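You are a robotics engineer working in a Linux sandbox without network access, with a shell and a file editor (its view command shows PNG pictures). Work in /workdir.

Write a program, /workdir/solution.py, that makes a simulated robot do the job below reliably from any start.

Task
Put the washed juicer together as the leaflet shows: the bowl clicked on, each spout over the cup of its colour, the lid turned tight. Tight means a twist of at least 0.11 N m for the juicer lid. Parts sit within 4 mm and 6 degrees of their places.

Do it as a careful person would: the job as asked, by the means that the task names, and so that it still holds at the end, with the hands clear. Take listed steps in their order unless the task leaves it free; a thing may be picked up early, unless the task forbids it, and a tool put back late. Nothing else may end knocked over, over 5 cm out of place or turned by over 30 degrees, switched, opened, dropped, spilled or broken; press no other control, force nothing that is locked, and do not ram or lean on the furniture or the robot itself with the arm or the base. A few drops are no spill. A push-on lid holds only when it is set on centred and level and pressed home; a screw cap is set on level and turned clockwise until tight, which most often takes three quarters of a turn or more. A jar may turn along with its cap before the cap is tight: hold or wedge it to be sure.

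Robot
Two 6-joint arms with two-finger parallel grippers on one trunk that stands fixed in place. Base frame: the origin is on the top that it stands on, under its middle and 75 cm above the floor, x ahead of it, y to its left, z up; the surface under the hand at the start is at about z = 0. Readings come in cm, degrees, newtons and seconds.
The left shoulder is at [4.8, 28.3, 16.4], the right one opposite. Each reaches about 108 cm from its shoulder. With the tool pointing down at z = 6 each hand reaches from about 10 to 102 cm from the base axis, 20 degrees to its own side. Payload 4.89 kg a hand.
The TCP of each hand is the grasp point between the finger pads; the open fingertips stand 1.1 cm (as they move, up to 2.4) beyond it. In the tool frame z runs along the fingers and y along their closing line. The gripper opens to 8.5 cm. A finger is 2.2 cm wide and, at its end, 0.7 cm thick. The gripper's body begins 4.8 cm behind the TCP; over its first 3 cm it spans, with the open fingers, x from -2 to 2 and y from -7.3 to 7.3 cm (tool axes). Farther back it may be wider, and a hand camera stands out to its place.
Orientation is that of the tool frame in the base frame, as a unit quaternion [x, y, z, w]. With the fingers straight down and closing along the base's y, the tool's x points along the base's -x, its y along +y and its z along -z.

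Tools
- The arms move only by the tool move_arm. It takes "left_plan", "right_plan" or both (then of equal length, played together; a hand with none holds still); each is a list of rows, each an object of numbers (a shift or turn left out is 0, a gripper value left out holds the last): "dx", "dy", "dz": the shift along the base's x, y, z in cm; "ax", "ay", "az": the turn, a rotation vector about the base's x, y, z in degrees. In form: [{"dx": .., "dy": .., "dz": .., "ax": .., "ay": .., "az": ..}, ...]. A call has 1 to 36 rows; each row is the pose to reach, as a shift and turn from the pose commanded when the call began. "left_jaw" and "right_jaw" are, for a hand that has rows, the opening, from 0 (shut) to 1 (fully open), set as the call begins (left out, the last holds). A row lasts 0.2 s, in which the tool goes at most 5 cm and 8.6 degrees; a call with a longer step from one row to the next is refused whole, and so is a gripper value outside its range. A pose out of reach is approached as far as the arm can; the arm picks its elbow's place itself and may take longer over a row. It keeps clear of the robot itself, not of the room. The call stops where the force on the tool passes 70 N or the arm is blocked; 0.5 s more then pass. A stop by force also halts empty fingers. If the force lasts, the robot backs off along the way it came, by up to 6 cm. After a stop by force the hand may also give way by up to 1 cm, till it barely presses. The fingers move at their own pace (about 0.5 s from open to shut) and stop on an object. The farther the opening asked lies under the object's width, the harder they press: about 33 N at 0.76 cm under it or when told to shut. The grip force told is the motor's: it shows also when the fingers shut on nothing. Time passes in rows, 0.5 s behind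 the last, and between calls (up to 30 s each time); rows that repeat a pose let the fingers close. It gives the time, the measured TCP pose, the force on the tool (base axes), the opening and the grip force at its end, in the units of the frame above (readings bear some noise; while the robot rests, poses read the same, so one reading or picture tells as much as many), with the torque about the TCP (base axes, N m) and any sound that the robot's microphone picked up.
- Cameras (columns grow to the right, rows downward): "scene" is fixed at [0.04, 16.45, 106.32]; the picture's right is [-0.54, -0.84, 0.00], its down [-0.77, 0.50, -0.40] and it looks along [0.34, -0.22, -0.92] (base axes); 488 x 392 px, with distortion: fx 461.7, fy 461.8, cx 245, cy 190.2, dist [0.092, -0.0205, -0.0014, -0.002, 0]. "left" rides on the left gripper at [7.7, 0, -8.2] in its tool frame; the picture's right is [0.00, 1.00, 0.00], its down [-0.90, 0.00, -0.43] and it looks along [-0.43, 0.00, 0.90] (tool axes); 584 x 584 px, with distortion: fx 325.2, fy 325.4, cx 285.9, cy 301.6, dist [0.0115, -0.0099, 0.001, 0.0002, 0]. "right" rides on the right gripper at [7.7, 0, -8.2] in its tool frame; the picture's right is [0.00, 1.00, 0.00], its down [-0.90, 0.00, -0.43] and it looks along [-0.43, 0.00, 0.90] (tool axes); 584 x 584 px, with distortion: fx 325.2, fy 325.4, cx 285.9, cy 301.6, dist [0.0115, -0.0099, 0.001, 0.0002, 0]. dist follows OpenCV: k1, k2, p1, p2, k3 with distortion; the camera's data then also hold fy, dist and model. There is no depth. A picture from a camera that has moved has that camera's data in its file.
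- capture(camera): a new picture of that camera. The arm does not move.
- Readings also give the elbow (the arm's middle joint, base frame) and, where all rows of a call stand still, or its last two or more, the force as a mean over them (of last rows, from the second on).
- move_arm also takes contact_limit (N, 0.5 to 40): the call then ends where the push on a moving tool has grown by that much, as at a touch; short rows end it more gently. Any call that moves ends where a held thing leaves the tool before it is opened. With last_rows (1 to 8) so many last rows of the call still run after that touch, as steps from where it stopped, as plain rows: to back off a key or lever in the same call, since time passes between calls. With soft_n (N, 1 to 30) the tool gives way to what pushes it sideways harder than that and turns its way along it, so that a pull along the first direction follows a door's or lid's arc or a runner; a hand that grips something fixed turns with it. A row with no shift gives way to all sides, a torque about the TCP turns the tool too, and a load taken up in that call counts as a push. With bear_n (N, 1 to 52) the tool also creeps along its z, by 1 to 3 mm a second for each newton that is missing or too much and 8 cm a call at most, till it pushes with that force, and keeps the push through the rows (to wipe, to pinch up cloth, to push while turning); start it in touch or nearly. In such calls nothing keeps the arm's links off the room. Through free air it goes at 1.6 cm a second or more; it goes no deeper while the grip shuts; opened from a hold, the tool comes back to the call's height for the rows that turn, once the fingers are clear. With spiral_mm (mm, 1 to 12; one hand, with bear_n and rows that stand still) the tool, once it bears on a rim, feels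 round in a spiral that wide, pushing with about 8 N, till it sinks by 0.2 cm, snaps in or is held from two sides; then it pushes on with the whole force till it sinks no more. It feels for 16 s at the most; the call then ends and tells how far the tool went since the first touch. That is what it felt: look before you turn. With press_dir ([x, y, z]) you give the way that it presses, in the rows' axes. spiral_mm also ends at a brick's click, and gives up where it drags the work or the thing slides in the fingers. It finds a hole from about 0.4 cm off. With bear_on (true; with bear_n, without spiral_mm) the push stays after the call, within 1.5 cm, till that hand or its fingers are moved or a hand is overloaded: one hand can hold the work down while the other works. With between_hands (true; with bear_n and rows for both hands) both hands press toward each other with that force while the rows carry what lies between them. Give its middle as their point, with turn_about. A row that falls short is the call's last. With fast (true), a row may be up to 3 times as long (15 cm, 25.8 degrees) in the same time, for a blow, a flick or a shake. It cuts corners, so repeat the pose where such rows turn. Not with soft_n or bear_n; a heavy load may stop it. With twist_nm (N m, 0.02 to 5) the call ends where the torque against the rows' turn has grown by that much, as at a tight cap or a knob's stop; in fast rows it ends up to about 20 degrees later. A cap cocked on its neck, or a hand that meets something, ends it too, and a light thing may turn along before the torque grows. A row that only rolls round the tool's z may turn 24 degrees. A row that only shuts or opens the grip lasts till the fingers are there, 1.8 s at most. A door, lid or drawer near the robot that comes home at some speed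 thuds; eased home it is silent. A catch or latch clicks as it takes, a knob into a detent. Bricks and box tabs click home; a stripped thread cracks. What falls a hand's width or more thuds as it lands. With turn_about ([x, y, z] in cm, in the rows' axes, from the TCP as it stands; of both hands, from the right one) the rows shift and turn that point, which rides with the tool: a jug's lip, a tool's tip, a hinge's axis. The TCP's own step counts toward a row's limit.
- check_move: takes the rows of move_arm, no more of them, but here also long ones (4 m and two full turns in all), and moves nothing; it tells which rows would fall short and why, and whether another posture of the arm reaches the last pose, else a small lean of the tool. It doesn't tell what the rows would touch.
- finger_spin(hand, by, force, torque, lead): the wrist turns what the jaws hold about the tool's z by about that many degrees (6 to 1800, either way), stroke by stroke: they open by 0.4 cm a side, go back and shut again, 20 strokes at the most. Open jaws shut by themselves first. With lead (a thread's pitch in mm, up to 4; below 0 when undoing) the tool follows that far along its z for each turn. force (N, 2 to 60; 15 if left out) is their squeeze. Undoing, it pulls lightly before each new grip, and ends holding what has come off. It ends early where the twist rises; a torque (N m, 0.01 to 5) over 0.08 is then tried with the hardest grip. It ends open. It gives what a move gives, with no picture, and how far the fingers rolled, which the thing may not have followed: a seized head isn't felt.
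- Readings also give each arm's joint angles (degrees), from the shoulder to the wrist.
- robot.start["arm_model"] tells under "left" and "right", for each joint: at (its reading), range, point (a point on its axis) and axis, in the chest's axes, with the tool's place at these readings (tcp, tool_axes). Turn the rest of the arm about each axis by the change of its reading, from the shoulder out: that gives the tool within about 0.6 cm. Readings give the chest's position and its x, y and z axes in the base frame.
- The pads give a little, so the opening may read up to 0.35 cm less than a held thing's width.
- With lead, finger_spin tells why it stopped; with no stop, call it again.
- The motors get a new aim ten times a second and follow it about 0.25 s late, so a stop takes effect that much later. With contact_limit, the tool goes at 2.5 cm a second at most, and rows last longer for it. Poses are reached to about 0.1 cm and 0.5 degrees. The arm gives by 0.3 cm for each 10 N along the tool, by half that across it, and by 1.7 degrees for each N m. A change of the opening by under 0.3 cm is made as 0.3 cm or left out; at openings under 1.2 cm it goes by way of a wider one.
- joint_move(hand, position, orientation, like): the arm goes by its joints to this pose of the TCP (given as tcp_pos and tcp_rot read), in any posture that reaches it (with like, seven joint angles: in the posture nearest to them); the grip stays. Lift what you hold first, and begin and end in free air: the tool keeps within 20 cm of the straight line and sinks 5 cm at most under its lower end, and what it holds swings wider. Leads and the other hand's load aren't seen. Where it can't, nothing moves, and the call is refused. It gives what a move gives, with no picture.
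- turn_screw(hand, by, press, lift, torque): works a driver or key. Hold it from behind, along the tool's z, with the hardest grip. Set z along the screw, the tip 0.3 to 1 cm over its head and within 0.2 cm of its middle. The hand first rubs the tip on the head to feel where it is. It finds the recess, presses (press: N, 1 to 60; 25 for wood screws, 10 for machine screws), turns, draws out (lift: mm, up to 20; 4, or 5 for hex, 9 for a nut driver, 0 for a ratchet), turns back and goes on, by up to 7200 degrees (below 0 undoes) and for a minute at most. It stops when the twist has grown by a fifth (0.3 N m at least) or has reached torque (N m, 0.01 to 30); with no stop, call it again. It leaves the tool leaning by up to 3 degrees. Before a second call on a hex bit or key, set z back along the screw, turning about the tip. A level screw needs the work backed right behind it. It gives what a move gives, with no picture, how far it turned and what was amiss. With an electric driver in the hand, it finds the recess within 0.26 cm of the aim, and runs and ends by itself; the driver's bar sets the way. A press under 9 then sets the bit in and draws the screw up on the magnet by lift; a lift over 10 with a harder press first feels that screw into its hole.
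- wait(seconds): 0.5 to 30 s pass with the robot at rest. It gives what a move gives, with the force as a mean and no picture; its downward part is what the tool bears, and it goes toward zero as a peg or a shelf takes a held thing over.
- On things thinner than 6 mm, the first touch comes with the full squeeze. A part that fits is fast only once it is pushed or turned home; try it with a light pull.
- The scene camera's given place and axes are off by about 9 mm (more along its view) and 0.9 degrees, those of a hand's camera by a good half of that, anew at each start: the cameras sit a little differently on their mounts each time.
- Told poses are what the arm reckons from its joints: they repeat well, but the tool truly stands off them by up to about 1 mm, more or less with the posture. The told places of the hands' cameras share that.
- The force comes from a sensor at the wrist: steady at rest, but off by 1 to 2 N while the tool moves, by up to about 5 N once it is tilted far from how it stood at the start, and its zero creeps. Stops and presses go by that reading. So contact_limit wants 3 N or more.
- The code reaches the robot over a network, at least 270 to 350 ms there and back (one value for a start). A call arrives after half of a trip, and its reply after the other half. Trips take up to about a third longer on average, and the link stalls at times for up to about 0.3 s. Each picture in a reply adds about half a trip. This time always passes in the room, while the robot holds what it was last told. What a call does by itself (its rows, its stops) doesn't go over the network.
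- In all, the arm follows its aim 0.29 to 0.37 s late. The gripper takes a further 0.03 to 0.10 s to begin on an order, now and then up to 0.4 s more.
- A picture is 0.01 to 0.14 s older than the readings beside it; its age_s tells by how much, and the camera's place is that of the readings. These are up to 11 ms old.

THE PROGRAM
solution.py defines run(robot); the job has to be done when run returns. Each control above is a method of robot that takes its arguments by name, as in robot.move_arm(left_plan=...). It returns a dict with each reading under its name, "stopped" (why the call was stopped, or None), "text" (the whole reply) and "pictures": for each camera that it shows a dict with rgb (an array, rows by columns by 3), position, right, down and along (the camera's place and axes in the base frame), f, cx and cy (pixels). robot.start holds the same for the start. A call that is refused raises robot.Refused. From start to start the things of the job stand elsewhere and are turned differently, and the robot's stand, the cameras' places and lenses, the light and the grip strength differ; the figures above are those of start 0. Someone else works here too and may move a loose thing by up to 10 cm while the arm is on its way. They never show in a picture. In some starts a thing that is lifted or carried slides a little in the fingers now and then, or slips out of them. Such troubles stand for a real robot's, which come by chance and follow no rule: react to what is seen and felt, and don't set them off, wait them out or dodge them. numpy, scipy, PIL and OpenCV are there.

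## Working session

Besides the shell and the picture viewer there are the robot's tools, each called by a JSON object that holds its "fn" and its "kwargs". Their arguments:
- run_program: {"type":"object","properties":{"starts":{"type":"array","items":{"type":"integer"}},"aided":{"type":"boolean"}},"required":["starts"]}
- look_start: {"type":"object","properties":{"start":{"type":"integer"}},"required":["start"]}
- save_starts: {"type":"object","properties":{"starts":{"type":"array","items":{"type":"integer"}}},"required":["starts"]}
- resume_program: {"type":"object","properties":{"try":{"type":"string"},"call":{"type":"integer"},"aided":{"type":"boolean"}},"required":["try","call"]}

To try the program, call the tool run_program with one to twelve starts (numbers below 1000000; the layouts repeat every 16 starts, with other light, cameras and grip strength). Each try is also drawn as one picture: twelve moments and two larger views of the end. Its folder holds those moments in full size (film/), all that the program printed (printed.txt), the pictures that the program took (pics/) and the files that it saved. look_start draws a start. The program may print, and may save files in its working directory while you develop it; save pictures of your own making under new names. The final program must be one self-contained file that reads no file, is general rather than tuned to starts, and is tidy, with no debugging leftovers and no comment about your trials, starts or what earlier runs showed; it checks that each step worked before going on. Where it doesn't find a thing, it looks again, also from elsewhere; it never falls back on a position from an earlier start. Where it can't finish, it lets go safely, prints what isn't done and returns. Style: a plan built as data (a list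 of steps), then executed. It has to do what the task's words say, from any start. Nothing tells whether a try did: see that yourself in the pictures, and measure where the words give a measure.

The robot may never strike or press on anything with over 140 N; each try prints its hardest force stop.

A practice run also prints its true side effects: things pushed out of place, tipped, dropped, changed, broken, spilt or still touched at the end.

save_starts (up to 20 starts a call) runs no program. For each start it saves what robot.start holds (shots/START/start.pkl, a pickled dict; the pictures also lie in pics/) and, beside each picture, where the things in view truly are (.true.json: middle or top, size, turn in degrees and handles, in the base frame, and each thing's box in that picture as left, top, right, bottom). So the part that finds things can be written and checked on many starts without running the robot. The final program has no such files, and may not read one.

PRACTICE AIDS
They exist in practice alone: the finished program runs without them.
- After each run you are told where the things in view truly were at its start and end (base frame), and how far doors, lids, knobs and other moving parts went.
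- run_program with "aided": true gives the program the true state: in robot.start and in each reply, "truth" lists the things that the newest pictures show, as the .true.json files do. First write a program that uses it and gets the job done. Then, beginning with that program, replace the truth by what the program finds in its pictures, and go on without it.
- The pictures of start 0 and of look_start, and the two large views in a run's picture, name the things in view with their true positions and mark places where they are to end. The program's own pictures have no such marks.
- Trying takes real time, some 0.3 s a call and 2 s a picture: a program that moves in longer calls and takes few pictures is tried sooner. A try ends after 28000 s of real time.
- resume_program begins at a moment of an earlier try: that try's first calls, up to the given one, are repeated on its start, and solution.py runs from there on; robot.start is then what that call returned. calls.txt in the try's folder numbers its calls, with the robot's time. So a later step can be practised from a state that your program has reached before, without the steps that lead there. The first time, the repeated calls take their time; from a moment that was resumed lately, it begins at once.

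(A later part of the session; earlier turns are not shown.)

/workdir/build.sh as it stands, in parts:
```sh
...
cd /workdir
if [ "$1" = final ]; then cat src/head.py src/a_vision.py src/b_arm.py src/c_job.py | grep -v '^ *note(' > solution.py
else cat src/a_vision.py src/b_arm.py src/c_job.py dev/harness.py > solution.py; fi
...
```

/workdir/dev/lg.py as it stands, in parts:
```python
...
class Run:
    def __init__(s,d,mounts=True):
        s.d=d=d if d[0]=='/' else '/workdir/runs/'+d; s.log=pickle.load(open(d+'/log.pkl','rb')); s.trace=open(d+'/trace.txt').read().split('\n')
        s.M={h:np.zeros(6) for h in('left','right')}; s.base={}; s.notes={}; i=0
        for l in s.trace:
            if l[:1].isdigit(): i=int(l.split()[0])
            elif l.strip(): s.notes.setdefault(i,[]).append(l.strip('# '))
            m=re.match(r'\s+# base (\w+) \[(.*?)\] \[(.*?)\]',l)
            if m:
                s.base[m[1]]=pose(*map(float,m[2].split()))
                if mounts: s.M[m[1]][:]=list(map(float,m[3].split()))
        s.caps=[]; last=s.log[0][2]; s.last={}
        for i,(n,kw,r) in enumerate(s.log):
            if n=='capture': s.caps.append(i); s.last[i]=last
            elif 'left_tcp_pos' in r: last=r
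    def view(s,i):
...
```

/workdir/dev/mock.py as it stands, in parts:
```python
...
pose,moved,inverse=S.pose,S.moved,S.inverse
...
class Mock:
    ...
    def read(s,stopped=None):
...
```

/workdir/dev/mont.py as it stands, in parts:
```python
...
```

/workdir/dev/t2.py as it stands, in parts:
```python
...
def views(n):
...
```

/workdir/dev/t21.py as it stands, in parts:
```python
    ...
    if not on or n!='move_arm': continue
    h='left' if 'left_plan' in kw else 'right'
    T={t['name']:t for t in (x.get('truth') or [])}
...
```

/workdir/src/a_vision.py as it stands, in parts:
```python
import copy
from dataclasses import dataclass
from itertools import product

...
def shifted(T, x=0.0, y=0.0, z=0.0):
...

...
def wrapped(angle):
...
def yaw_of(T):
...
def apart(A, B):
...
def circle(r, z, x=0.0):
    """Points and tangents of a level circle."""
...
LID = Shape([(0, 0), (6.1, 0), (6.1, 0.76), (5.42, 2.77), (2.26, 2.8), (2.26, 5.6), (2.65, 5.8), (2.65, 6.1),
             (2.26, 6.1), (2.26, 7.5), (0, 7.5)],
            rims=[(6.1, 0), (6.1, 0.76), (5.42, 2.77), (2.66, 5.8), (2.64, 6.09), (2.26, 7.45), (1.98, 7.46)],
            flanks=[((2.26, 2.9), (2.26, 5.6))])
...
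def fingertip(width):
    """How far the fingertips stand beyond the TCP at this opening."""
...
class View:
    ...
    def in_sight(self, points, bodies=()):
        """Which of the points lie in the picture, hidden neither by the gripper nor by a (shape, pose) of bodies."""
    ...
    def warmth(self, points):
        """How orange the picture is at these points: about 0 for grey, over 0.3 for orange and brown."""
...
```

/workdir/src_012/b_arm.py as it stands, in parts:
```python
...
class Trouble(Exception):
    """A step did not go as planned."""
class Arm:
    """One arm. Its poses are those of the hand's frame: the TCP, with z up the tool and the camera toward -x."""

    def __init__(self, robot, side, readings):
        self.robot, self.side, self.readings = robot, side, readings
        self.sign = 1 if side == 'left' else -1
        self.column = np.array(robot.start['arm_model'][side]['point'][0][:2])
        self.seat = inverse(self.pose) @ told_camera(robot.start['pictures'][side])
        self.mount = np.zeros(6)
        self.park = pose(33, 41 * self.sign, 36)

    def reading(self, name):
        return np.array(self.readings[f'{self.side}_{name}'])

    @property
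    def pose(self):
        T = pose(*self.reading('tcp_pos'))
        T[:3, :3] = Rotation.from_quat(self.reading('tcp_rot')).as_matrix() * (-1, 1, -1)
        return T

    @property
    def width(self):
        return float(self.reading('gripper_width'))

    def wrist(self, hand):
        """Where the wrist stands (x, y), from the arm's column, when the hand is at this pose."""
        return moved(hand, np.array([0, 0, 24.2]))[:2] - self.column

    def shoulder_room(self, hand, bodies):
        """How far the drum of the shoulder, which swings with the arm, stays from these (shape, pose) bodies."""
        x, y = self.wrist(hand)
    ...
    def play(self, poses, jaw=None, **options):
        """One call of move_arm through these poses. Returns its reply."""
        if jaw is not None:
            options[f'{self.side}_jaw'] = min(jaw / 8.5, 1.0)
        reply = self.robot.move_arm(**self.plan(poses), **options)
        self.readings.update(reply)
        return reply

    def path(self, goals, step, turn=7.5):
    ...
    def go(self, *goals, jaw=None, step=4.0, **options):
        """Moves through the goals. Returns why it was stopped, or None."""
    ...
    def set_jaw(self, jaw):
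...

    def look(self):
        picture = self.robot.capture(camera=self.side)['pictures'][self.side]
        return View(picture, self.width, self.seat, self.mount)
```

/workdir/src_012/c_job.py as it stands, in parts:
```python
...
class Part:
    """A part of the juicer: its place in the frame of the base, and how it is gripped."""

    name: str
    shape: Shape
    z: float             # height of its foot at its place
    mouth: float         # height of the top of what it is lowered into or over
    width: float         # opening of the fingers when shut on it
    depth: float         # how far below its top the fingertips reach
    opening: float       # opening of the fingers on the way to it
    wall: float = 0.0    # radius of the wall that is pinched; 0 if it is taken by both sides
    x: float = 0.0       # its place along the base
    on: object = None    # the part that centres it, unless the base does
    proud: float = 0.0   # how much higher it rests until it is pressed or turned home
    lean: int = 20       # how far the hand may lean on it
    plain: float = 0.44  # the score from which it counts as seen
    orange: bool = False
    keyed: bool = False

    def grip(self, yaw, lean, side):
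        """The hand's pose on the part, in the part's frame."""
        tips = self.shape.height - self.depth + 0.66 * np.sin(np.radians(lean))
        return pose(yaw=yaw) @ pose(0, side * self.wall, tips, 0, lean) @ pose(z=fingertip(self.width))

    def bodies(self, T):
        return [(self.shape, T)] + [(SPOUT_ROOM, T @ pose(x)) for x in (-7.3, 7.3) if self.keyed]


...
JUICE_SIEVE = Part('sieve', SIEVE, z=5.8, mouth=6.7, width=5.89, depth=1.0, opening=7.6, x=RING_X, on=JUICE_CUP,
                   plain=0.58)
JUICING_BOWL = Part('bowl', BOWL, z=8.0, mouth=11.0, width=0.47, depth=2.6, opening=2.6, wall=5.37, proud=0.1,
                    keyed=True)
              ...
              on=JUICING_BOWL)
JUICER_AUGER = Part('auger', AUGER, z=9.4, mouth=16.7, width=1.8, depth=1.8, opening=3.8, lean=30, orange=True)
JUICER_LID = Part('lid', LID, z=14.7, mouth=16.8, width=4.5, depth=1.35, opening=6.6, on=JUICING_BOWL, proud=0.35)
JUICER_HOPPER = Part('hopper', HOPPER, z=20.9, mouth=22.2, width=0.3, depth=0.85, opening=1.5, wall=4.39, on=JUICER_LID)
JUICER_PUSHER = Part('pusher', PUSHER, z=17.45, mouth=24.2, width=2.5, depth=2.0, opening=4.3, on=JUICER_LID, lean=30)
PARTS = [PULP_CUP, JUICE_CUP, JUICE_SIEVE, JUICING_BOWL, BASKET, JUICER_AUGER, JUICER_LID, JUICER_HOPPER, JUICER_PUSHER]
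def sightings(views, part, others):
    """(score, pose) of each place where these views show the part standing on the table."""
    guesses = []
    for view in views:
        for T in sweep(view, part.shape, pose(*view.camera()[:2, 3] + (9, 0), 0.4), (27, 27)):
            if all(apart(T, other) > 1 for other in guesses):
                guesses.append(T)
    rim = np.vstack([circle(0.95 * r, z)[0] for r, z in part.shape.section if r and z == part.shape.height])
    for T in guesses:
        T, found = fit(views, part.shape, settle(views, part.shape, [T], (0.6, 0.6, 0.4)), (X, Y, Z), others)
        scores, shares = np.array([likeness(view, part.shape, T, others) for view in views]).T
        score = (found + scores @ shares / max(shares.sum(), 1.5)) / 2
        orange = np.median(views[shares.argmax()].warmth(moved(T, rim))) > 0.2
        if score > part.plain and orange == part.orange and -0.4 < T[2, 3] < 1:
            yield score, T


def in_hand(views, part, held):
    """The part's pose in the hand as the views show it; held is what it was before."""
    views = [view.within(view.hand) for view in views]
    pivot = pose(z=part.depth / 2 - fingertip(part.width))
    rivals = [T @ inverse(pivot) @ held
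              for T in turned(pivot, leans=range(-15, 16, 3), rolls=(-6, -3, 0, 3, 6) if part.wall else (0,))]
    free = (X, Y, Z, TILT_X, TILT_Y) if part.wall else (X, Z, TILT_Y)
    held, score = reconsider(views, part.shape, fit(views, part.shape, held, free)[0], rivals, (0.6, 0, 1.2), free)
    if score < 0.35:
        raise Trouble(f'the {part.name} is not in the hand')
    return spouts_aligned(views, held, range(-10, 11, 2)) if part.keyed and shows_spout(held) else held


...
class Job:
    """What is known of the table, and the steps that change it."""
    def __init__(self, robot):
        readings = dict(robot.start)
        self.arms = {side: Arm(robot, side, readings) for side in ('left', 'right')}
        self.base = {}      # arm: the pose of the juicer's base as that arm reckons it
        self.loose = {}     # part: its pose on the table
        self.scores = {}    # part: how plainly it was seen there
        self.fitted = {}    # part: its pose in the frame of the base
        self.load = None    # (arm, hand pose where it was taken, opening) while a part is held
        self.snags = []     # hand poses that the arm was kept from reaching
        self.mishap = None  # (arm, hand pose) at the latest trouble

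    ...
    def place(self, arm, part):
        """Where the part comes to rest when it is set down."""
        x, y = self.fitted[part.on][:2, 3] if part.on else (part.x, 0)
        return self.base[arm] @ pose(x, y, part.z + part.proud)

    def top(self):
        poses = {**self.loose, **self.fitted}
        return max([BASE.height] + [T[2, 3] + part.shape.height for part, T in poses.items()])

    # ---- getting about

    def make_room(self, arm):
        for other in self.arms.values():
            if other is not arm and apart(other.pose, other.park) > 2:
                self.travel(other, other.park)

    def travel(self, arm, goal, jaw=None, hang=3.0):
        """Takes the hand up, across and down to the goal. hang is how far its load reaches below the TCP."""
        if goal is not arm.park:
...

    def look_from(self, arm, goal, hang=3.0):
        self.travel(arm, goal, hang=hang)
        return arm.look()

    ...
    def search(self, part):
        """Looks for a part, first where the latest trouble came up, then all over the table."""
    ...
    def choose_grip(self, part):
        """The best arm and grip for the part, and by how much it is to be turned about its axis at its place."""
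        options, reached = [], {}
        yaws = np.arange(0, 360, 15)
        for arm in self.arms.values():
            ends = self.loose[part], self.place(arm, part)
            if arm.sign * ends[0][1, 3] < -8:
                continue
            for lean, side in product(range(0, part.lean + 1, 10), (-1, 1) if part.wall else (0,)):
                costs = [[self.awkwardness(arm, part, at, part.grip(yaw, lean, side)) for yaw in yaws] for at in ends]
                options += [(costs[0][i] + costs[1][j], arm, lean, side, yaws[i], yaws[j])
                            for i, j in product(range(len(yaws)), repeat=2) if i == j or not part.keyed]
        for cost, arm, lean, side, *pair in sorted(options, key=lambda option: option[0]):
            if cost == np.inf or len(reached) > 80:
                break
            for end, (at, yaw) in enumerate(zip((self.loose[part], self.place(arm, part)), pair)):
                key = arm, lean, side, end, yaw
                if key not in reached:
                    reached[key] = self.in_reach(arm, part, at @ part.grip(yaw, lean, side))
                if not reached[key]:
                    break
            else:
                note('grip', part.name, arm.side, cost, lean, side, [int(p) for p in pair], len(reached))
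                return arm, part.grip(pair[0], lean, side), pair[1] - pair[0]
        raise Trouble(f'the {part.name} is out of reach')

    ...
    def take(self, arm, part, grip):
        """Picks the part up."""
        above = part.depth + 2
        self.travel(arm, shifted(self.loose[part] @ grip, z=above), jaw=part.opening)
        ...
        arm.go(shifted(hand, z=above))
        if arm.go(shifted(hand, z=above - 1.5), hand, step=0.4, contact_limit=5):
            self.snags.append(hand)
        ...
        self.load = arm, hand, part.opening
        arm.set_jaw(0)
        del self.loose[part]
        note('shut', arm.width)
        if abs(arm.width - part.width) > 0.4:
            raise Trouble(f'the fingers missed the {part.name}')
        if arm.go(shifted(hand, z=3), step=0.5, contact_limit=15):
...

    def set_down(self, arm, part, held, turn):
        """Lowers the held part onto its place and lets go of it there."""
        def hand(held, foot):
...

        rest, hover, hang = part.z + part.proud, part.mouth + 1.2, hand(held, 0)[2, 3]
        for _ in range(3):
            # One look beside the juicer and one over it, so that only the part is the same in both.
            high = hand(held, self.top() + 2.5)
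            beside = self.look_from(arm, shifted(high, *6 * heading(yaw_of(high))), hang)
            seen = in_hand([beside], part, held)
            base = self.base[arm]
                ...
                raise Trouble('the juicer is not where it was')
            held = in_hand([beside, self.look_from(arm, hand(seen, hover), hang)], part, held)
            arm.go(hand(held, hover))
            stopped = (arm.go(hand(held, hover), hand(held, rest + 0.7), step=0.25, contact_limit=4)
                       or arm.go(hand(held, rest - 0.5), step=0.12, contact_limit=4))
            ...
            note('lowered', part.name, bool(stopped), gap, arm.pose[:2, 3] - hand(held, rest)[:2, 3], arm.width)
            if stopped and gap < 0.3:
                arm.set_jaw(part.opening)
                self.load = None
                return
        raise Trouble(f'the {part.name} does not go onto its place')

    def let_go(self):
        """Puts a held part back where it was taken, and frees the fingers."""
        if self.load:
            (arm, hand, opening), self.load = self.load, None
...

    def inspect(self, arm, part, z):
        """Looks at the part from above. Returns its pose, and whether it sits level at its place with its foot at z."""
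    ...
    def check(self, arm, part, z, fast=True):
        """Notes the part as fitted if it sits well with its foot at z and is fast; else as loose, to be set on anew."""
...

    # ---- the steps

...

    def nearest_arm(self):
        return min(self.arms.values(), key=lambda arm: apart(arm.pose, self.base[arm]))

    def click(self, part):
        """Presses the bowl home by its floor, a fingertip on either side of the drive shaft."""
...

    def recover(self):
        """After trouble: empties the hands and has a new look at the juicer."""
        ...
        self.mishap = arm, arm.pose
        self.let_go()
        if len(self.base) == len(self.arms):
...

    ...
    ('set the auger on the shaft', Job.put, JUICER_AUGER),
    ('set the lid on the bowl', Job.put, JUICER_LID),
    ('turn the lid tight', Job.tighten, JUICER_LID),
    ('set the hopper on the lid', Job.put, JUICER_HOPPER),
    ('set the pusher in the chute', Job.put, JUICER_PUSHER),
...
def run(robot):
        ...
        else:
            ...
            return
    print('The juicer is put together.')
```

{"fn": "resume_program", "kwargs": {"try": "012_start16", "call": 188, "aided": true}}

```text
start 16: the program ran to its end; ended at 386 s after 12 calls; force stops 0; side effects: none; picture: runs/017_start16/film.png
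truly, at the start (base frame, cm): juicer base middle [33.4, -3.9, 5.5], turned 9.0 degrees; juice cup middle [26.4, -24.6, 3.4], turned 61.0 degrees; pulp cup middle [45.8, -39.1, 3.4], turned -90.0 degrees; juice sieve middle [36.6, -37.6, 1.4], turned -90.0 degrees; hopper middle [30.3, 32.1, 2.1], turned -15.0 degrees; strainer basket middle [24.3, -38.7, 4.1], turned 40.0 degrees; auger middle [32.4, 20.7, 4.1], turned -93.0 degrees; pusher middle [23.4, 22.5, 4.4], turned -93.0 degrees; juicing bowl middle [43.7, 27.6, 4.2], turned -93.0 degrees; juicer lid middle [43.1, -24.8, 4.2], turned -90.0 degrees; juicer leaflet middle [61.8, -29.7, 13.3], turned -90.0 degrees; square bowl middle [54.1, 52.7, 17.1], turned -78.0 degrees; square bowl middle [62.8, 35.2, 2.2], turned -113.0 degrees; teal tray middle [35.2, 28.0, 0.6], turned -93.0 degrees; wire rack middle [59.2, 59.9, 8.6], turned -90.0 degrees; blue tray middle [34.8, -30.6, 0.6], turned -90.0 degrees
truly, at the end (base frame, cm): juicer base middle [33.5, -3.9, 5.5], turned 9.0 degrees; juice cup middle [43.0, -2.4, 3.7], turned 55.0 degrees; pulp cup middle [23.8, -5.6, 3.7], turned -84.0 degrees; juice sieve middle [43.0, -2.4, 6.8], turned -89.0 degrees; hopper middle [30.3, 32.1, 2.1], turned -15.0 degrees; strainer basket middle [33.5, -3.9, 13.1], turned 78.0 degrees; pusher middle [23.4, 22.5, 4.4], turned -93.0 degrees; juicing bowl middle [33.6, -3.9, 11.8], turned 9.0 degrees; juicer lid middle [33.5, -3.9, 18.7], turned -156.0 degrees; square bowl middle [54.1, 52.7, 17.1], turned -78.0 degrees; blue tray middle [34.8, -30.6, 0.6], turned -90.0 degrees; square bowl middle [53.6, 65.7, 17.2], turned -96.0 degrees; teal tray middle [35.2, 28.0, 0.6], turned -93.0 degrees; wire rack middle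 [59.2, 59.9, 8.6], turned -90.0 degrees; juicer leaflet middle [61.8, -29.7, 13.3], turned -90.0 degrees; square bowl middle [63.1, 65.4, 17.1], turned -81.0 degrees
[33.5, -4.01, 23.38] [-3.5, 1.3, 0.5] [-0.04, -0.03, 0.04] None 
[33.45, -4.02, 23.33] [-1.4, -1.1, 4.7] [-0.03, 0.07, 0.04] None 
[-0.678, 0.735, 0.001, 0.001]
[33.41, -4.01, 23.28] [-5.0, 0.4, 7.7] [-0.03, 0.01, 0.04] None 
[-0.464, 0.886, 0.0, 0.001]
[33.41, -4.01, 23.28] [-4.8, 0.3, 7.7] [-0.04, 0.04, 0.03] None 
[33.42, -4.0, 23.28] [-6.0, -2.5, 6.1] [-0.02, 0.03, 0.03] None 
[33.42, -3.99, 23.28] [-8.1, -5.7, 6.4] [-0.03, 0.0, 0.03] None 
[33.42, -3.99, 23.28] [-8.1, -5.8, 6.4] [-0.01, 0.0, 0.03] None 
[33.63, -3.87, 23.33] [-4.1, -2.3, 8.0] [-0.11, 0.14, 0.04] pop
```

```bash
cd /workdir/dev; cat > t29.py <<'E'
from lg import *
res={}
for d in sorted(sum([glob.glob('/workdir/runs/'+a) for a in sys.argv[1:]],[])):
    r=Run(d)
    for i,L in r.notes.items():
        for l in L:
            m=re.match(r'lowered (.*) (True|False) (\S+)',l)
            if not m: continue
            kw=r.log[i][1]; h='left' if 'left_plan' in kw else 'right'
            j=i
            while 'contact_limit' in r.log[j][1]: j-=1
            F0=np.array(r.log[j][2][h+'_force'])
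            F=[np.linalg.norm((r.log[k][2][h+'_force']-F0)[:2]) for k in range(j+1,i+1)]
            res.setdefault(m[1],[]).append('%.0f/%.1f'%(max(F),float(m[3])))
for k,v in res.items(): print(k,' '.join(v).replace('0.','.'))
E
python3 t29.py '012_*' '011_*'
```

```text
pulp cup 1/.1 0/-.0 1/.0 0/.1 0/-.0 1/.0 0/.1 1/-.0 1/.0 1/-.1 1/.0 1/.1 1/-.0 0/.0 1/.1 0/-.0 1/.0 1/.1
juice cup 0/-.0 0/.0 1/.1 0/-.1 1/.0 0/-.0 1/.1 1/-.0 0/-.1 1/-.0 0/.0 1/.0 0/.1 0/.0 1/.1 1/-.0 0/-.0 1/.0
sieve 1/.1 0/.1 1/.1 0/.1 1/.1 0/.2 1/.1 1/.1 1/-.0 2/.2 1/.0 1/.1 0/.1 0/.1 1/.1 1/.0 1/.1 1/.1
bowl 1/.1 1/.1 1/.1 1/.1 1/2.0 1/2.0 0/.6 1/.1 1/.0 1/.1 1/.1 0/.1 2/.1 1/.1 0/.0 1/.3 3/.2 1/.1 1/.1 0/.1 1/.1 1/.1
strainer basket 1/.1 1/-.0 1/.1 1/-.0 1/.0 0/-.0 1/.1 1/.1 1/.0 1/.0 0/-.0 1/.1 0/.1 1/.0 1/.1 1/-.1 1/.0 1/-.0
auger 1/.1 0/-.3 1/.1 1/-.0 1/.1 1/.0 1/.0 1/.0 1/-.1 1/-.1 1/-.1 1/-.1 1/-.1 0/.0 1/-.0 1/-.0 1/-.1
lid 0/.4 4/-.0 1/.0 5/.1 4/.0 5/.1 2/-.0 2/.1 0/.0 1/.0 1/.3 4/.2 1/-.0 2/.0 0/.0 1/.0 1/.1 2/-.0 2/.0
hopper 1/.0 1/-.1 3/-.1 1/-.1 0/-.1 0/-.0 1/-.1 0/-.0 0/.0 1/.1 1/-.1 2/-.1 1/-.1 0/-.1 1/.0 0/.0 0/-.1
pusher 1/5.2 0/5.2 1/5.2 0/-.2 1/4.9 0/4.9 1/4.9 0/-.1 3/-.2 1/-.1 0/-.1 1/-.1 1/.4 1/.3 1/5.6 0/.3 1/.4 1/.4 1/.2 1/1.0 1/2.0 1/.3 1/.3 3/-.2 1/5.6 1/6.1 1/6.4 1/5.5 1/6.0 2/5.7 2/5.5 1/5.8 1/6.3 1/5.4 2/5.8 1/6.2 1/5.5 2/6.1 1/6.4 1/-.1 2/.1 1/.1 2/-.2 1/.1 2/.7 2/.7 1/.4 1/1.8 0/2.3 1/.4 1/.4 2/.4 1/.4 2/.4 1/.4 1/.8 2/1.8 1/.4 1/.4 1/.1
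```

```bash
cd /workdir; python3 - <<'E'
def sub(s,a,b):
    assert s.count(a)==1,(s.count(a),a); return s.replace(a,b)
p='src/b_arm.py'; s=open(p).read()
s=sub(s,"""    def __init__(self, robot, side, readings):
        self.robot, self.side, self.readings = robot, side, readings
""","""    def __init__(self, robot, side, readings, sounds):
        self.robot, self.side, self.readings, self.sounds = robot, side, readings, sounds
""")
s=sub(s,"""        self.park = pose(33, 41 * self.sign, 36)
""","""        self.park = pose(33, 41 * self.sign, 36)
        self.zero = np.zeros(6)
""")
s=sub(s,"""    def wrist(self, hand):""","""    @property
    def wrench(self):
        \"\"\"Force and torque on the tool since the last tare.\"\"\"
        return np.r_[self.reading('force'), self.reading('torque')] - self.zero

    def tare(self):
        self.zero += self.wrench

    def wrist(self, hand):""")
s=sub(s,"""        self.readings.update(reply)
""","""        self.readings.update(reply)
        self.sounds.update(sound for sound in ('snap', 'pop') if sound in reply.get('heard', ''))
""")
s=sub(s,"""    def look(self):""","""    def shut(self, width):
        \"\"\"Shuts the fingers on a thing this wide, gently at first. Returns whether they hold it.\"\"\"
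        for jaw in (width + 0.4, width - 0.1, 0) if width > 1.2 else (0,):
            self.set_jaw(jaw)
        note('shut', self.width)
        return self.width > max(width - 0.4, 0.05) and self.width < width + 0.4

    def look(self):""")
s=sub(s,"return self.width > max(width - 0.4, 0.05) and self.width < width + 0.4","return max(width - 0.4, 0.05) < self.width < width + 0.4")
open(p,'w').write(s)

p='src/c_job.py'; s=open(p).read()
s=sub(s,"""    lean: int = 20       # how far the hand may lean on it
""","""    slack: float = 0.3   # from how far above its place it slides home by itself
    lean: int = 20       # how far the hand may lean on it
""")
s=sub(s,"""    keyed: bool = False
""","""    keyed: bool = False
    screwed: bool = False
""")
s=sub(s,"""                   plain=0.58)""","""                   slack=0.5, plain=0.58)""")
s=sub(s,"""opening=3.8, lean=30, orange=True)""","""opening=3.8, slack=0.5, lean=30,
                    orange=True)""")
s=sub(s,"""on=JUICING_BOWL, proud=0.35)""","""on=JUICING_BOWL, proud=0.35,
                  lean=0, screwed=True)""")
s=sub(s,"""wall=4.39, on=JUICER_LID)""","""wall=4.39, on=JUICER_LID,
                     slack=0.5)""")
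s=sub(s,"""on=JUICER_LID, lean=30)""","""on=JUICER_LID, slack=1.0,
                     lean=30)""")
s=sub(s,"circle(0.95 * r, z)[0] for r, z in part.shape.section if r and z == part.shape.height])","circle(0.9 * r, z)[0] for r, z in part.shape.section if r and z == part.shape.height])")
s=sub(s,"""        orange = np.median(views[shares.argmax()].warmth(moved(T, rim))) > 0.2
        if score > part.plain and orange == part.orange and -0.4 < T[2, 3] < 1:
""","""        warmth = np.concatenate([view.warmth(moved(T, rim))[view.in_sight(moved(T, rim))] for view in views])
        orange = (warmth > 0.15).sum() > len(warmth) / 2
        if score > part.plain and orange == part.orange and -0.4 < T[2, 3] < 1:
""")
s=sub(s,"leans=range(-15, 16, 3)","leans=range(-9, 10, 3)")
s=sub(s,"""        self.arms = {side: Arm(robot, side, readings) for side in ('left', 'right')}
""","""        self.sounds = set()  # what has been heard since the bowl was set on
        self.arms = {side: Arm(robot, side, readings, self.sounds) for side in ('left', 'right')}
""")
s=sub(s,"""        self.base = {}      # arm""","""        self.base = {}       # arm""")
s=sub(s,"""        self.loose = {}     # part""","""        self.loose = {}      # part""")
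s=sub(s,"""        self.scores = {}    # part""","""        self.scores = {}     # part""")
s=sub(s,"""        self.fitted = {}    # part""","""        self.fitted = {}     # part""")
s=sub(s,"""        self.load = None    # (arm""","""        self.load = None     # (arm""")
s=sub(s,"""        self.snags = []     # hand""","""        self.snags = []      # hand""")
s=sub(s,"""        self.mishap = None  # (arm""","""        self.mishap = None   # (arm""")
s=sub(s,"""                options += [(costs[0][i]""","""                if part.screwed:  # the wrist needs more than half a turn in hand
                    costs[1] = np.where(wrapped(yaw_of(ends[1]) + yaws) > 90, costs[1], np.inf)
                options += [(costs[0][i]""")
s=sub(s,"""        arm.set_jaw(0)
        del self.loose[part]
        note('shut', arm.width)
        if abs(arm.width - part.width) > 0.4:
            raise""","""        del self.loose[part]
        if not arm.shut(part.width):
            raise""")
s=sub(s,'''    def set_down(self, arm, part, held, turn):
        """Lowers the held part onto its place and lets go of it there."""''','''    def set_down(self, arm, part, grip, turn):
        """Lowers the held part onto its place. Returns its pose in the hand."""''')
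s=sub(s,"""        rest, hover, hang = part.z + part.proud, part.mouth + 1.2, hand(held, 0)[2, 3]
""","""        taken = inverse(grip)
        rest, hover, hang = part.z + part.proud, part.mouth + 1.2, hand(taken, 0)[2, 3]
""")
s=sub(s,"high = hand(held, self.top() + 2.5)","high = hand(taken, self.top() + 2.5)")
s=sub(s,"seen = in_hand([beside], part, held)","seen = in_hand([beside], part, taken)")
s=sub(s,"hang)], part, held)\n            arm.go(hand(held, hover))\n","hang)], part, taken)\n            arm.go(hand(held, hover))\n            arm.tare()\n")
s=sub(s,"""            if stopped and gap < 0.3:
                arm.set_jaw(part.opening)
                self.load = None
                return
""","""            if stopped and gap < part.slack or arm.width < 0.05:
                return held
""")
s=sub(s,'''    def let_go(self):
        """Puts a held part back where it was taken, and frees the fingers."""
''','''    def bring(self, part):
        """Fetches the part and lowers it onto its place. Returns the arm and the part's pose in its hand."""
        if part not in self.loose:
            self.search(part)
        arm, grip, turn = self.choose_grip(part)
        self.take(arm, part, grip)
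        return arm, self.set_down(arm, part, grip, turn)

    def release(self, arm, part):
        self.load = None
        arm.set_jaw(part.opening)

    def put_back(self):
        """Puts a held part back where it was taken, and frees the fingers."""
''')
s=s.replace("self.let_go()","self.put_back()")
a=s.index("    # ---- the steps"); b=s.index("    def recover(self):")
s=s[:a]+'''    # ---- turning the lid

    def regrip(self, part):
        """Takes hold of the lid where it sits. Returns the arm and the lid's pose in its hand."""
        arm, grip = self.nearest_arm(), part.grip(115, 0, 0)
        hand = pose(*(self.base[arm] @ self.fitted[part])[:3, 3]) @ grip
        self.travel(arm, shifted(hand, z=2.5), jaw=part.opening)
        arm.tare()
        if arm.go(hand, step=0.4, contact_limit=5) or not arm.shut(part.width):
            self.release(arm, part)
            raise Trouble(f'the fingers missed the {part.name}')
        return arm, inverse(grip)

    @staticmethod
    def stroke(arm, held):
        """Turns the gripped lid clockwise as far as the wrist goes. Returns whether it became tight."""
        axis = pose(*moved(held, np.array([0, 0, LID.height]))[:2])

        def turn(angle, **options):
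            # The hand gives way to what pushes it sideways, since a side load unclicks the bowl.
            give = 0.012 * arm.wrench[:2]
            poses = [shifted(arm.pose @ axis @ pose(yaw=-angle * share) @ inverse(axis), *give * share)
                     for share in (0.25, 0.5, 0.75, 1)]
            stopped = arm.play(poses, bear_n=6, **options)['stopped']
            note('turn', arm.wrench)
            return stopped

        turn(0)
        snug, firm = False, 0
        while yaw_of(arm.pose) > -105:
            if not snug:
                snug = turn(20, twist_nm=0.06) or arm.wrench[5] > 0.09
                continue
            turn(3)
            firm = firm + 1 if arm.wrench[5] > 0.15 else 0
            if arm.wrench[5] > 0.3 or firm == 8:
                return True
        return False

    # ---- the steps

    def put(self, part):
        """Fetches the part and sets it on its place."""
        arm, _ = self.bring(part)
        self.release(arm, part)
        self.check(arm, part, part.z + part.proud)

    def click(self, part):
        """Presses the bowl home by its floor, a fingertip on either side of the drive shaft."""
        if part not in self.fitted:
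            self.put(part)
        arm = self.nearest_arm()
        T = self.base[arm] @ self.fitted[part]
        floor = pose(*T[:2, 3], T[2, 3] + 1.4 + fingertip(2.2), yaw_of(arm.pose))
        self.travel(arm, shifted(floor, z=7), jaw=2.2)
        if not arm.go(shifted(floor, z=1), step=0.5, contact_limit=5):
            for force in (22, 32, 42):
                if 'snap' not in self.sounds:
                    arm.play([arm.pose] * 8, bear_n=force)
        self.check(arm, part, part.z, fast='snap' in self.sounds)

    def screw_on(self, part):
        """Sets the lid on the bowl and, with the same grip, turns it clockwise until it is tight."""
        arm, held = self.regrip(part) if part in self.fitted else self.bring(part)
        start = arm.pose
        tight = self.stroke(arm, held)
        if tight and part not in self.fitted and yaw_of(start) - yaw_of(arm.pose) < 90:
            arm.go(start)
            raise Trouble('the lid does not take the thread')
        self.release(arm, part)
        if not tight:
            self.check(arm, part, part.z + part.proud / 2)
            raise Trouble('the lid is not tight yet')
        self.fitted[part] = shifted(self.fitted[part.on], z=part.z - part.on.z)
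        if not self.inspect(arm, part, part.z)[1]:
            raise Trouble('the lid is not home')

'''+s[b:]
s=sub(s,"""    def look_from(self""","""    def nearest_arm(self):
        return min(self.arms.values(), key=lambda arm: apart(arm.pose, self.base[arm]))

    def look_from(self""")
s=sub(s,"""    ('set the lid on the bowl', Job.put, JUICER_LID),
    ('turn the lid tight', Job.tighten, JUICER_LID),
""","""    ('set the lid on the bowl and turn it tight', Job.screw_on, JUICER_LID),
""")
s=sub(s,"""    print('The juicer is put together.')""","""    print('Not done: the bowl has come unclicked.' if 'pop' in job.sounds else 'The juicer is put together.')""")
open(p,'w').write(s)
E
./build.sh; cat dev/mock.py
```

```text
1139 solution.py
"""Crude stand-in robot (edge drawings, no physics) for catching coding mistakes."""
import sys,pickle,json,glob,time,os,importlib.util
import numpy as np,cv2
from scipy.spatial.transform import Rotation
spec=importlib.util.spec_from_file_location('sol','/workdir/solution.py'); S=importlib.util.module_from_spec(spec); spec.loader.exec_module(S)
from types import SimpleNamespace
pose,moved,inverse=S.pose,S.moved,S.inverse
NAMES=dict(zip(['pulp cup','juice cup','juice sieve','juicing bowl','strainer basket','auger','juicer lid','hopper','pusher'],S.PARTS))
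class Mock:
    class Refused(Exception): pass
    def __init__(s,i,events=None):
        st=pickle.load(open(f'/workdir/shots/{i}/start.pkl','rb')); s.st=st; T={}; s.events=events; s.n=0
        for f in glob.glob(f'/workdir/shots/{i}/pics/*.true.json'):
            for t in json.load(open(f))['things']: T[t['name']]=t
        tp=lambda t:pose(*t['centre'][:2],t['foot_top_z'][0],t['yaw'])
        s.base=tp(T['juicer base']); s.P={p:tp(T[n]) for n,p in NAMES.items() if n in T}
        s.H={h:pose(*st[h+'_tcp_pos']) for h in('left','right')}; s.w={h:8.5 for h in s.H}; s.held={}; s.t=0; s.turn=0; s.tq=0; s.snapped=False
        s.start={**st,**s.read(),'pictures':{h:s.capture(h)['pictures'][h] for h in s.H}}
    def read(s,stopped=None):
        r={'stopped':stopped,'text':'','clock':s.t}
        for h,H in s.H.items():
            r.update({h+'_tcp_pos':H[:3,3].round(2).tolist(),h+'_tcp_rot':Rotation.from_matrix(H[:3,:3]*(-1,1,-1)).as_quat().tolist(),h+'_gripper_width':s.w[h],h+'_force':[0,0,0],h+'_torque':[0,0,s.tq],h+'_grip_force':0})
        return r
    def rest(s,p,T):
        if S.apart(T,s.base@pose(p.x))<.5: return p.z+(0 if p.keyed and s.snapped or p.name=='lid' and s.turn>100 else p.proud)
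        return .4
    def check_move(s,**k):
        h='left' if 'left_plan' in k else 'right'; s.t+=.35
        for r in k[h+'_plan']:
            H=S.nudged(s.H[h],[r[a] for a in('dx','dy','dz','ax','ay','az')])
            if np.linalg.norm(moved(H,np.array([0,0,24.2]))[:2]-(6,42 if h=='left' else -42))<21: return {'text':'short'}
        return {'every row is in reach':'','text':'ok'}
    def move_arm(s,**k):
        h='left' if 'left_plan' in k else 'right'; rows=k[h+'_plan']; assert 1<=len(rows)<=36; H0=s.H[h]; stopped=None; extra={}; s.n+=1
        if h+'_jaw' in k:
            w=k[h+'_jaw']*8.5; assert 0<=w<=8.5
            if h in s.held and w>s.w[h]:
                p,_=s.held.pop(h); s.P[p]=pose(*s.P[p][:2,3],s.rest(p,s.P[p]),S.yaw_of(s.P[p])); s.tq=0
            if h not in s.held:
                s.w[h]=w
                for p,T in s.P.items():
                    tip=moved(inverse(T)@H0,np.array([0,0,-S.fingertip(p.width)]))
                    if w<p.width and abs(np.hypot(*tip[:2])-p.wall)<.8 and 0<p.shape.height-tip[2]<p.depth+.5: s.held[h]=p,inverse(H0)@T; s.w[h]=p.width
        prev=H0
        for r in rows:
            H=S.nudged(H0,[r[a] for a in('dx','dy','dz','ax','ay','az')]); s.t+=.2
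            ang=np.degrees(Rotation.from_matrix(H[:3,:3]@prev[:3,:3].T).magnitude())
            assert np.linalg.norm(H[:3,3]-prev[:3,3])<=5 and ang<=8.6
            if h in s.held:
                p,G=s.held[h]; T=H@G; z=s.rest(p,T)
                if p.name=='lid' and 'bear_n' in k:
                    s.turn+=ang; s.tq=0 if s.turn<300 else .2 if s.turn<319 else .5
                    if s.tq>k.get('twist_nm',9): stopped='twist'
                elif T[2,3]<z-.05: H=S.shifted(H,z=z-T[2,3]); stopped='force'
                s.P[p]=H@G
            s.H[h]=prev=H
            if stopped: break
        if k.get('bear_n',0)>20 and not s.snapped: s.snapped=True; extra={'heard':'snap'}; s.P[S.JUICING_BOWL][2,3]=8
        s.t+=.85
        if s.events: stopped=s.events(s,h) or stopped
        return {**s.read(stopped),**extra}
    def capture(s,camera):
        H=s.H[camera]; Tt=H@np.diag([-1.,1,-1,1]); R=Tt[:3,:3]; s.t+=.5
        pic=dict(rgb=np.full((584,584,3),150,np.uint8),position=moved(Tt,np.array([7.7,0,-8.2])),right=R@[0,1,0],down=R@[-.9025,0,-.4307],along=R@[-.4307,0,.9025],f=325.,cx=292.,cy=292.)
        v=S.View(pic,s.w[camera],inverse(H)@S.told_camera(pic),np.zeros(6)); im=pic['rgb']
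        B=[(S.BASE,s.base,0),(S.MOTOR,s.base,0)]+[(p.shape,T,p.orange) for p,T in s.P.items()]+[(S.SPOUTS,s.P[S.JUICING_BOWL],0)]
        occ=[(a,T) for a,T,_ in B if a not in(S.MOTOR,S.SPOUTS)]
        def seg(P,Tg,col,th,oth):
            k=v.in_sight(P,oth)
            for a,b in zip(v.pixels(P[k]-.3*Tg[k]),v.pixels(P[k]+.3*Tg[k])): cv2.line(im,tuple(np.int32(a*16)),tuple(np.int32(b*16)),col,th,cv2.LINE_AA,4)
        P,Tg=S.circle(2.98,1,S.RING_X); seg(moved(s.base,P),Tg@s.base[:3,:3].T,(200,130,60),3,occ[1:])
        T=s.P[S.JUICING_BOWL]; P,Tg=S.line((6,0,2.7),(8,0,2.3)); seg(moved(T,P),Tg@T[:3,:3].T,(200,130,60),4,[])
        for a,T,o in B:
            P,Tg=v.outline(a,T)
            if o: seg(P,Tg,(190,140,80),5,[b for b in occ if b[1] is not T])
        for a,T,o in B:
            P,Tg=v.outline(a,T)
            if len(P): seg(P,Tg,(90,40,10) if o else (30,30,30),1,[b for b in occ if b[1] is not T])
        return {'pictures':{camera:pic},'text':''}
def go(i,events=None):
    d=os.environ.get('MD','/tmp/mock'); os.makedirs(d,exist_ok=True); os.chdir(d)
    m=Mock(i,events); t=time.time(); S.run(m); print('robot s',round(m.t),'cpu',round(time.time()-t))
    for p,T in m.P.items(): print('  ',p.name,S.coordinates(inverse(m.base)@T).round(2))
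    return m
if __name__=='__main__': go(int(sys.argv[1]))
```

```bash
cd /workdir; python3 - <<'E'
def sub(s,a,b):
    assert s.count(a)==1,(s.count(a),a); return s.replace(a,b)
p='src/a_vision.py'; s=open(p).read()
s=sub(s,"import copy\n","import copy\nimport re\n")
open(p,'w').write(s)
p='src/b_arm.py'; s=open(p).read()
s=sub(s,"self.sounds.update(sound for sound in ('snap', 'pop') if sound in reply.get('heard', ''))","self.sounds += re.findall('snap|pop', reply.get('heard', ''))")
open(p,'w').write(s)
p='src/c_job.py'; s=open(p).read()
s=sub(s,"self.sounds = set()  # what has been heard since the bowl was set on","self.sounds = []     # a snap where the bowl clicked on, a pop where it came off")
s=sub(s,"if 'snap' not in self.sounds:","if not self.clicked():")
s=sub(s,"fast='snap' in self.sounds)","fast=self.clicked())")
s=sub(s,"'Not done: the bowl has come unclicked.' if 'pop' in job.sounds else 'The juicer is put together.'","'The juicer is put together.' if job.clicked() else 'Not done: the bowl has come unclicked.'")
s=sub(s,"    # ---- getting about\n","    def clicked(self):\n        return self.sounds[-1:] == ['snap']\n\n    # ---- getting about\n")
open(p,'w').write(s)
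E
./build.sh; cd dev; sed -i 's/s.turn>100/s.turn>100/; s/0 if s.turn<300 else .2 if s.turn<319/0 if s.turn<int(os.environ.get("TU",163)) else .2 if s.turn<int(os.environ.get("TU",163))+17/' mock.py; (MD=/tmp/m1 python3 mock.py 0 | tail -12 &  TU=300 MD=/tmp/m2 python3 mock.py 3 | tail -14; wait)
```

```text
1143 solution.py
The juicer is put together.
robot s 421 cpu 31
   pulp cup [-9.7900e+00  3.0000e-02  7.0000e-01 -1.0494e+02  0.0000e+00  0.0000e+00]
   juice cup [ 9.79  0.05  0.7  46.06  0.    0.  ]
   sieve [ 9.8100e+00  4.0000e-02  5.8000e+00 -1.0494e+02  0.0000e+00  0.0000e+00]
   bowl [-0.02 -0.02  8.    0.37  0.    0.  ]
   strainer basket [-1.000e-02  2.000e-02  9.400e+00  5.506e+01  0.000e+00  0.000e+00]
   auger [-2.0000e-02 -3.0000e-02  9.4000e+00 -1.0756e+02  0.0000e+00  0.0000e+00]
   lid [ 5.0000e-02 -7.0000e-02  1.4700e+01 -1.7994e+02  0.0000e+00  0.0000e+00]
   hopper [-2.000e-02 -4.000e-02  2.090e+01 -2.956e+01  0.000e+00  0.000e+00]
   pusher [-2.0000e-02 -4.0000e-02  1.7450e+01 -1.0756e+02  0.0000e+00  0.0000e+00]
Trouble: the lid is not tight yet.
The juicer is put together.
robot s 460 cpu 32
   pulp cup [-9.790e+00  6.000e-02  7.000e-01  8.793e+01  0.000e+00  0.000e+00]
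   juice cup [ 9.7900e+00  3.0000e-02  7.0000e-01 -1.2907e+02  0.0000e+00  0.0000e+00]
   sieve [9.830e+00 2.000e-02 5.800e+00 8.793e+01 0.000e+00 0.000e+00]
   bowl [-0.03 -0.01  8.    0.02  0.    0.  ]
   strainer basket [-1.000e-02  6.000e-02  9.400e+00 -6.607e+01  0.000e+00  0.000e+00]
   auger [-3.000e-02 -4.000e-02  9.400e+00  8.904e+01  0.000e+00  0.000e+00]
   lid [ 1.0000e-02 -1.4000e-01  1.4700e+01 -1.2507e+02  0.0000e+00  0.0000e+00]
   hopper [ 1.000e-02 -4.000e-02  2.090e+01  3.805e+01  0.000e+00  0.000e+00]
   pusher [-1.000e-02 -4.000e-02  1.745e+01  8.904e+01  0.000e+00  0.000e+00]
```

{"fn": "run_program", "kwargs": {"starts": [20,38,23], "aided": true}}

```text
start 20: the program ran to its end; ended at 486 s after 269 calls; force stops 0; side effects: none; picture: runs/018_start20/film.png
truly, at the start (base frame, cm): juicer base middle [42.5, -2.9, 5.5], turned -11.0 degrees; juice cup middle [31.6, -25.2, 3.4], turned 79.0 degrees; pulp cup middle [45.1, -44.1, 3.4], turned -92.0 degrees; juice sieve middle [36.4, -41.3, 1.4], turned -26.0 degrees; hopper middle [27.1, 32.0, 2.1], turned -113.0 degrees; strainer basket middle [24.8, -41.8, 4.1], turned -92.0 degrees; auger middle [32.3, 14.9, 4.1], turned -90.0 degrees; pusher middle [23.3, 16.4, 4.4], turned -90.0 degrees; juicing bowl middle [43.3, 22.3, 4.2], turned -90.0 degrees; juicer lid middle [42.8, -29.7, 4.2], turned -92.0 degrees; square bowl middle [53.3, 46.7, 17.1], turned -79.0 degrees; juicer leaflet middle [61.8, -36.6, 13.3], turned -90.0 degrees; wire rack middle [58.6, 53.8, 8.6], turned -91.0 degrees; square bowl middle [62.7, 59.2, 17.1], turned -83.0 degrees; square bowl middle [53.2, 59.7, 17.2], turned -97.0 degrees; square bowl middle [62.1, 26.3, 2.2], turned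 -108.0 degrees
truly, at the end (base frame, cm): juicer base middle [42.5, -2.9, 5.5], turned -11.0 degrees; juice cup middle [52.2, -4.5, 3.7], turned 87.0 degrees; pulp cup middle [32.8, -0.9, 3.7], turned -92.0 degrees; juice sieve middle [52.2, -4.5, 6.8], turned -13.0 degrees; hopper middle [42.5, -2.9, 22.5], turned -109.0 degrees; pusher middle [42.6, -2.8, 21.4], turned -86.0 degrees; juicing bowl middle [42.6, -2.9, 11.8], turned -10.0 degrees; juicer lid middle [42.5, -2.9, 18.5], turned 175.0 degrees; square bowl middle [53.3, 46.7, 17.1], turned -79.0 degrees; square bowl middle [53.2, 59.7, 17.2], turned -97.0 degrees; blue tray middle [34.4, -35.3, 0.6], turned -92.0 degrees; wire rack middle [58.6, 53.8, 8.6], turned -91.0 degrees; square bowl middle [62.7, 59.2, 17.1], turned -83.0 degrees; juicer leaflet middle [61.8, -36.6, 13.3], turned -90.0 degrees; teal tray middle [34.8, 22.4, 0.6], turned -90.0 degrees
The juicer is put together.

start 38: the program ran to its end; ended at 545 s after 297 calls; force stops 0; side effects: none; picture: runs/018_start38/film.png
truly, at the start (base frame, cm): juicer base middle [38.2, 12.3, 5.5], turned 162.0 degrees; juice cup middle [26.9, -3.5, 3.0], turned 74.0 degrees; pulp cup middle [40.8, -29.1, 3.4], turned -90.0 degrees; juice sieve middle [32.6, -28.4, 1.4], turned 76.0 degrees; hopper middle [22.5, 46.2, 2.1], turned 76.0 degrees; strainer basket middle [20.4, -27.4, 4.1], turned -90.0 degrees; auger middle [27.3, 29.9, 4.1], turned -90.0 degrees; pusher middle [18.3, 31.4, 4.4], turned -90.0 degrees; juicing bowl middle [39.3, 44.5, 4.2], turned -10.0 degrees; juicer lid middle [38.1, -14.8, 4.2], turned -90.0 degrees; square bowl middle [49.7, 62.7, 17.1], turned -78.0 degrees; teal tray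 middle [29.8, 37.4, 0.6], turned -90.0 degrees; square bowl middle [58.6, 44.2, 2.2], turned -107.0 degrees; juicer leaflet middle [56.8, -21.6, 13.3], turned -90.0 degrees; wire rack middle [54.8, 69.9, 8.6], turned -90.0 degrees; blue tray middle [29.8, -20.6, 0.6], turned -90.0 degrees
truly, at the end (base frame, cm): juicer base middle [38.2, 12.3, 5.5], turned 162.0 degrees; juice cup middle [28.8, 15.3, 3.7], turned 72.0 degrees; juice sieve middle [28.9, 15.4, 6.8], turned 73.0 degrees; hopper middle [38.2, 12.3, 22.5], turned 71.0 degrees; pusher middle [38.3, 12.3, 21.4], turned -73.0 degrees; juicing bowl middle [38.1, 12.3, 11.8], turned 163.0 degrees; juicer lid middle [38.2, 12.3, 18.5], turned -168.0 degrees; teal tray middle [29.8, 37.4, 0.6], turned -90.0 degrees; juicer leaflet middle [56.8, -21.6, 13.3], turned -90.0 degrees; blue tray middle [29.8, -20.6, 0.6], turned -90.0 degrees; square bowl middle [58.6, 44.2, 2.2], turned -107.0 degrees; wire rack middle [54.8, 69.9, 8.6], turned -90.0 degrees
Trouble: the right hand was stopped on its way.
Trouble: the pusher is not where it was.
The juicer is put together.

start 23: the program ran to its end; ended at 505 s after 276 calls; force stops 0; side effects: none; picture: runs/018_start23/film.png
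truly, at the start (base frame, cm): juicer base middle [33.7, 3.5, 5.5], turned -159.0 degrees; pulp cup middle [45.8, -34.1, 3.4], turned -90.0 degrees; juice sieve middle [36.6, -32.6, 1.4], turned -90.0 degrees; hopper middle [25.8, 39.2, 2.1], turned -90.0 degrees; strainer basket middle [25.4, -32.4, 4.1], turned -90.0 degrees; auger middle [32.3, 24.9, 4.1], turned -90.0 degrees; pusher middle [23.3, 26.4, 4.4], turned -90.0 degrees; juicing bowl middle [43.3, 32.3, 4.2], turned -90.0 degrees; juicer lid middle [43.1, -19.8, 4.2], turned -90.0 degrees; square bowl middle [52.8, 58.4, 17.1], turned -79.0 degrees; square bowl middle [52.5, 71.4, 17.2], turned -97.0 degrees; wire rack middle [58.0, 65.5, 8.6], turned -91.0 degrees; juicer leaflet middle [61.5, -30.0, 13.3], turned -90.0 degrees; square bowl middle [62.0, 70.9, 17.1], turned -82.0 degrees; square bowl middle [63.9, 40.2, 2.2], turned -109.0 degrees; teal tray middle [34.8, 32.4, 0.6], turned -90.0 degrees
truly, at the end (base frame, cm): juicer base middle [33.7, 3.5, 5.5], turned -159.0 degrees; juice cup middle [24.5, 0.0, 3.7], turned -47.0 degrees; pulp cup middle [42.8, 7.0, 3.7], turned -84.0 degrees; juice sieve middle [24.4, 0.1, 6.8], turned -84.0 degrees; hopper middle [33.8, 3.5, 22.5], turned -129.0 degrees; pusher middle [33.8, 3.6, 21.4], turned -84.0 degrees; juicing bowl middle [33.7, 3.5, 11.8], turned -159.0 degrees; juicer lid middle [33.7, 3.5, 18.5], turned -174.0 degrees; square bowl middle [52.8, 58.4, 17.1], turned -79.0 degrees; teal tray middle [34.8, 32.4, 0.6], turned -90.0 degrees; blue tray middle [34.8, -25.6, 0.6], turned -90.0 degrees; square bowl middle [52.5, 71.4, 17.2], turned -97.0 degrees; juicer leaflet middle [61.5, -30.0, 13.3], turned -90.0 degrees; wire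 rack middle [58.0, 65.5, 8.6], turned -91.0 degrees
Trouble: the auger did not come up.
The juicer is put together.
```

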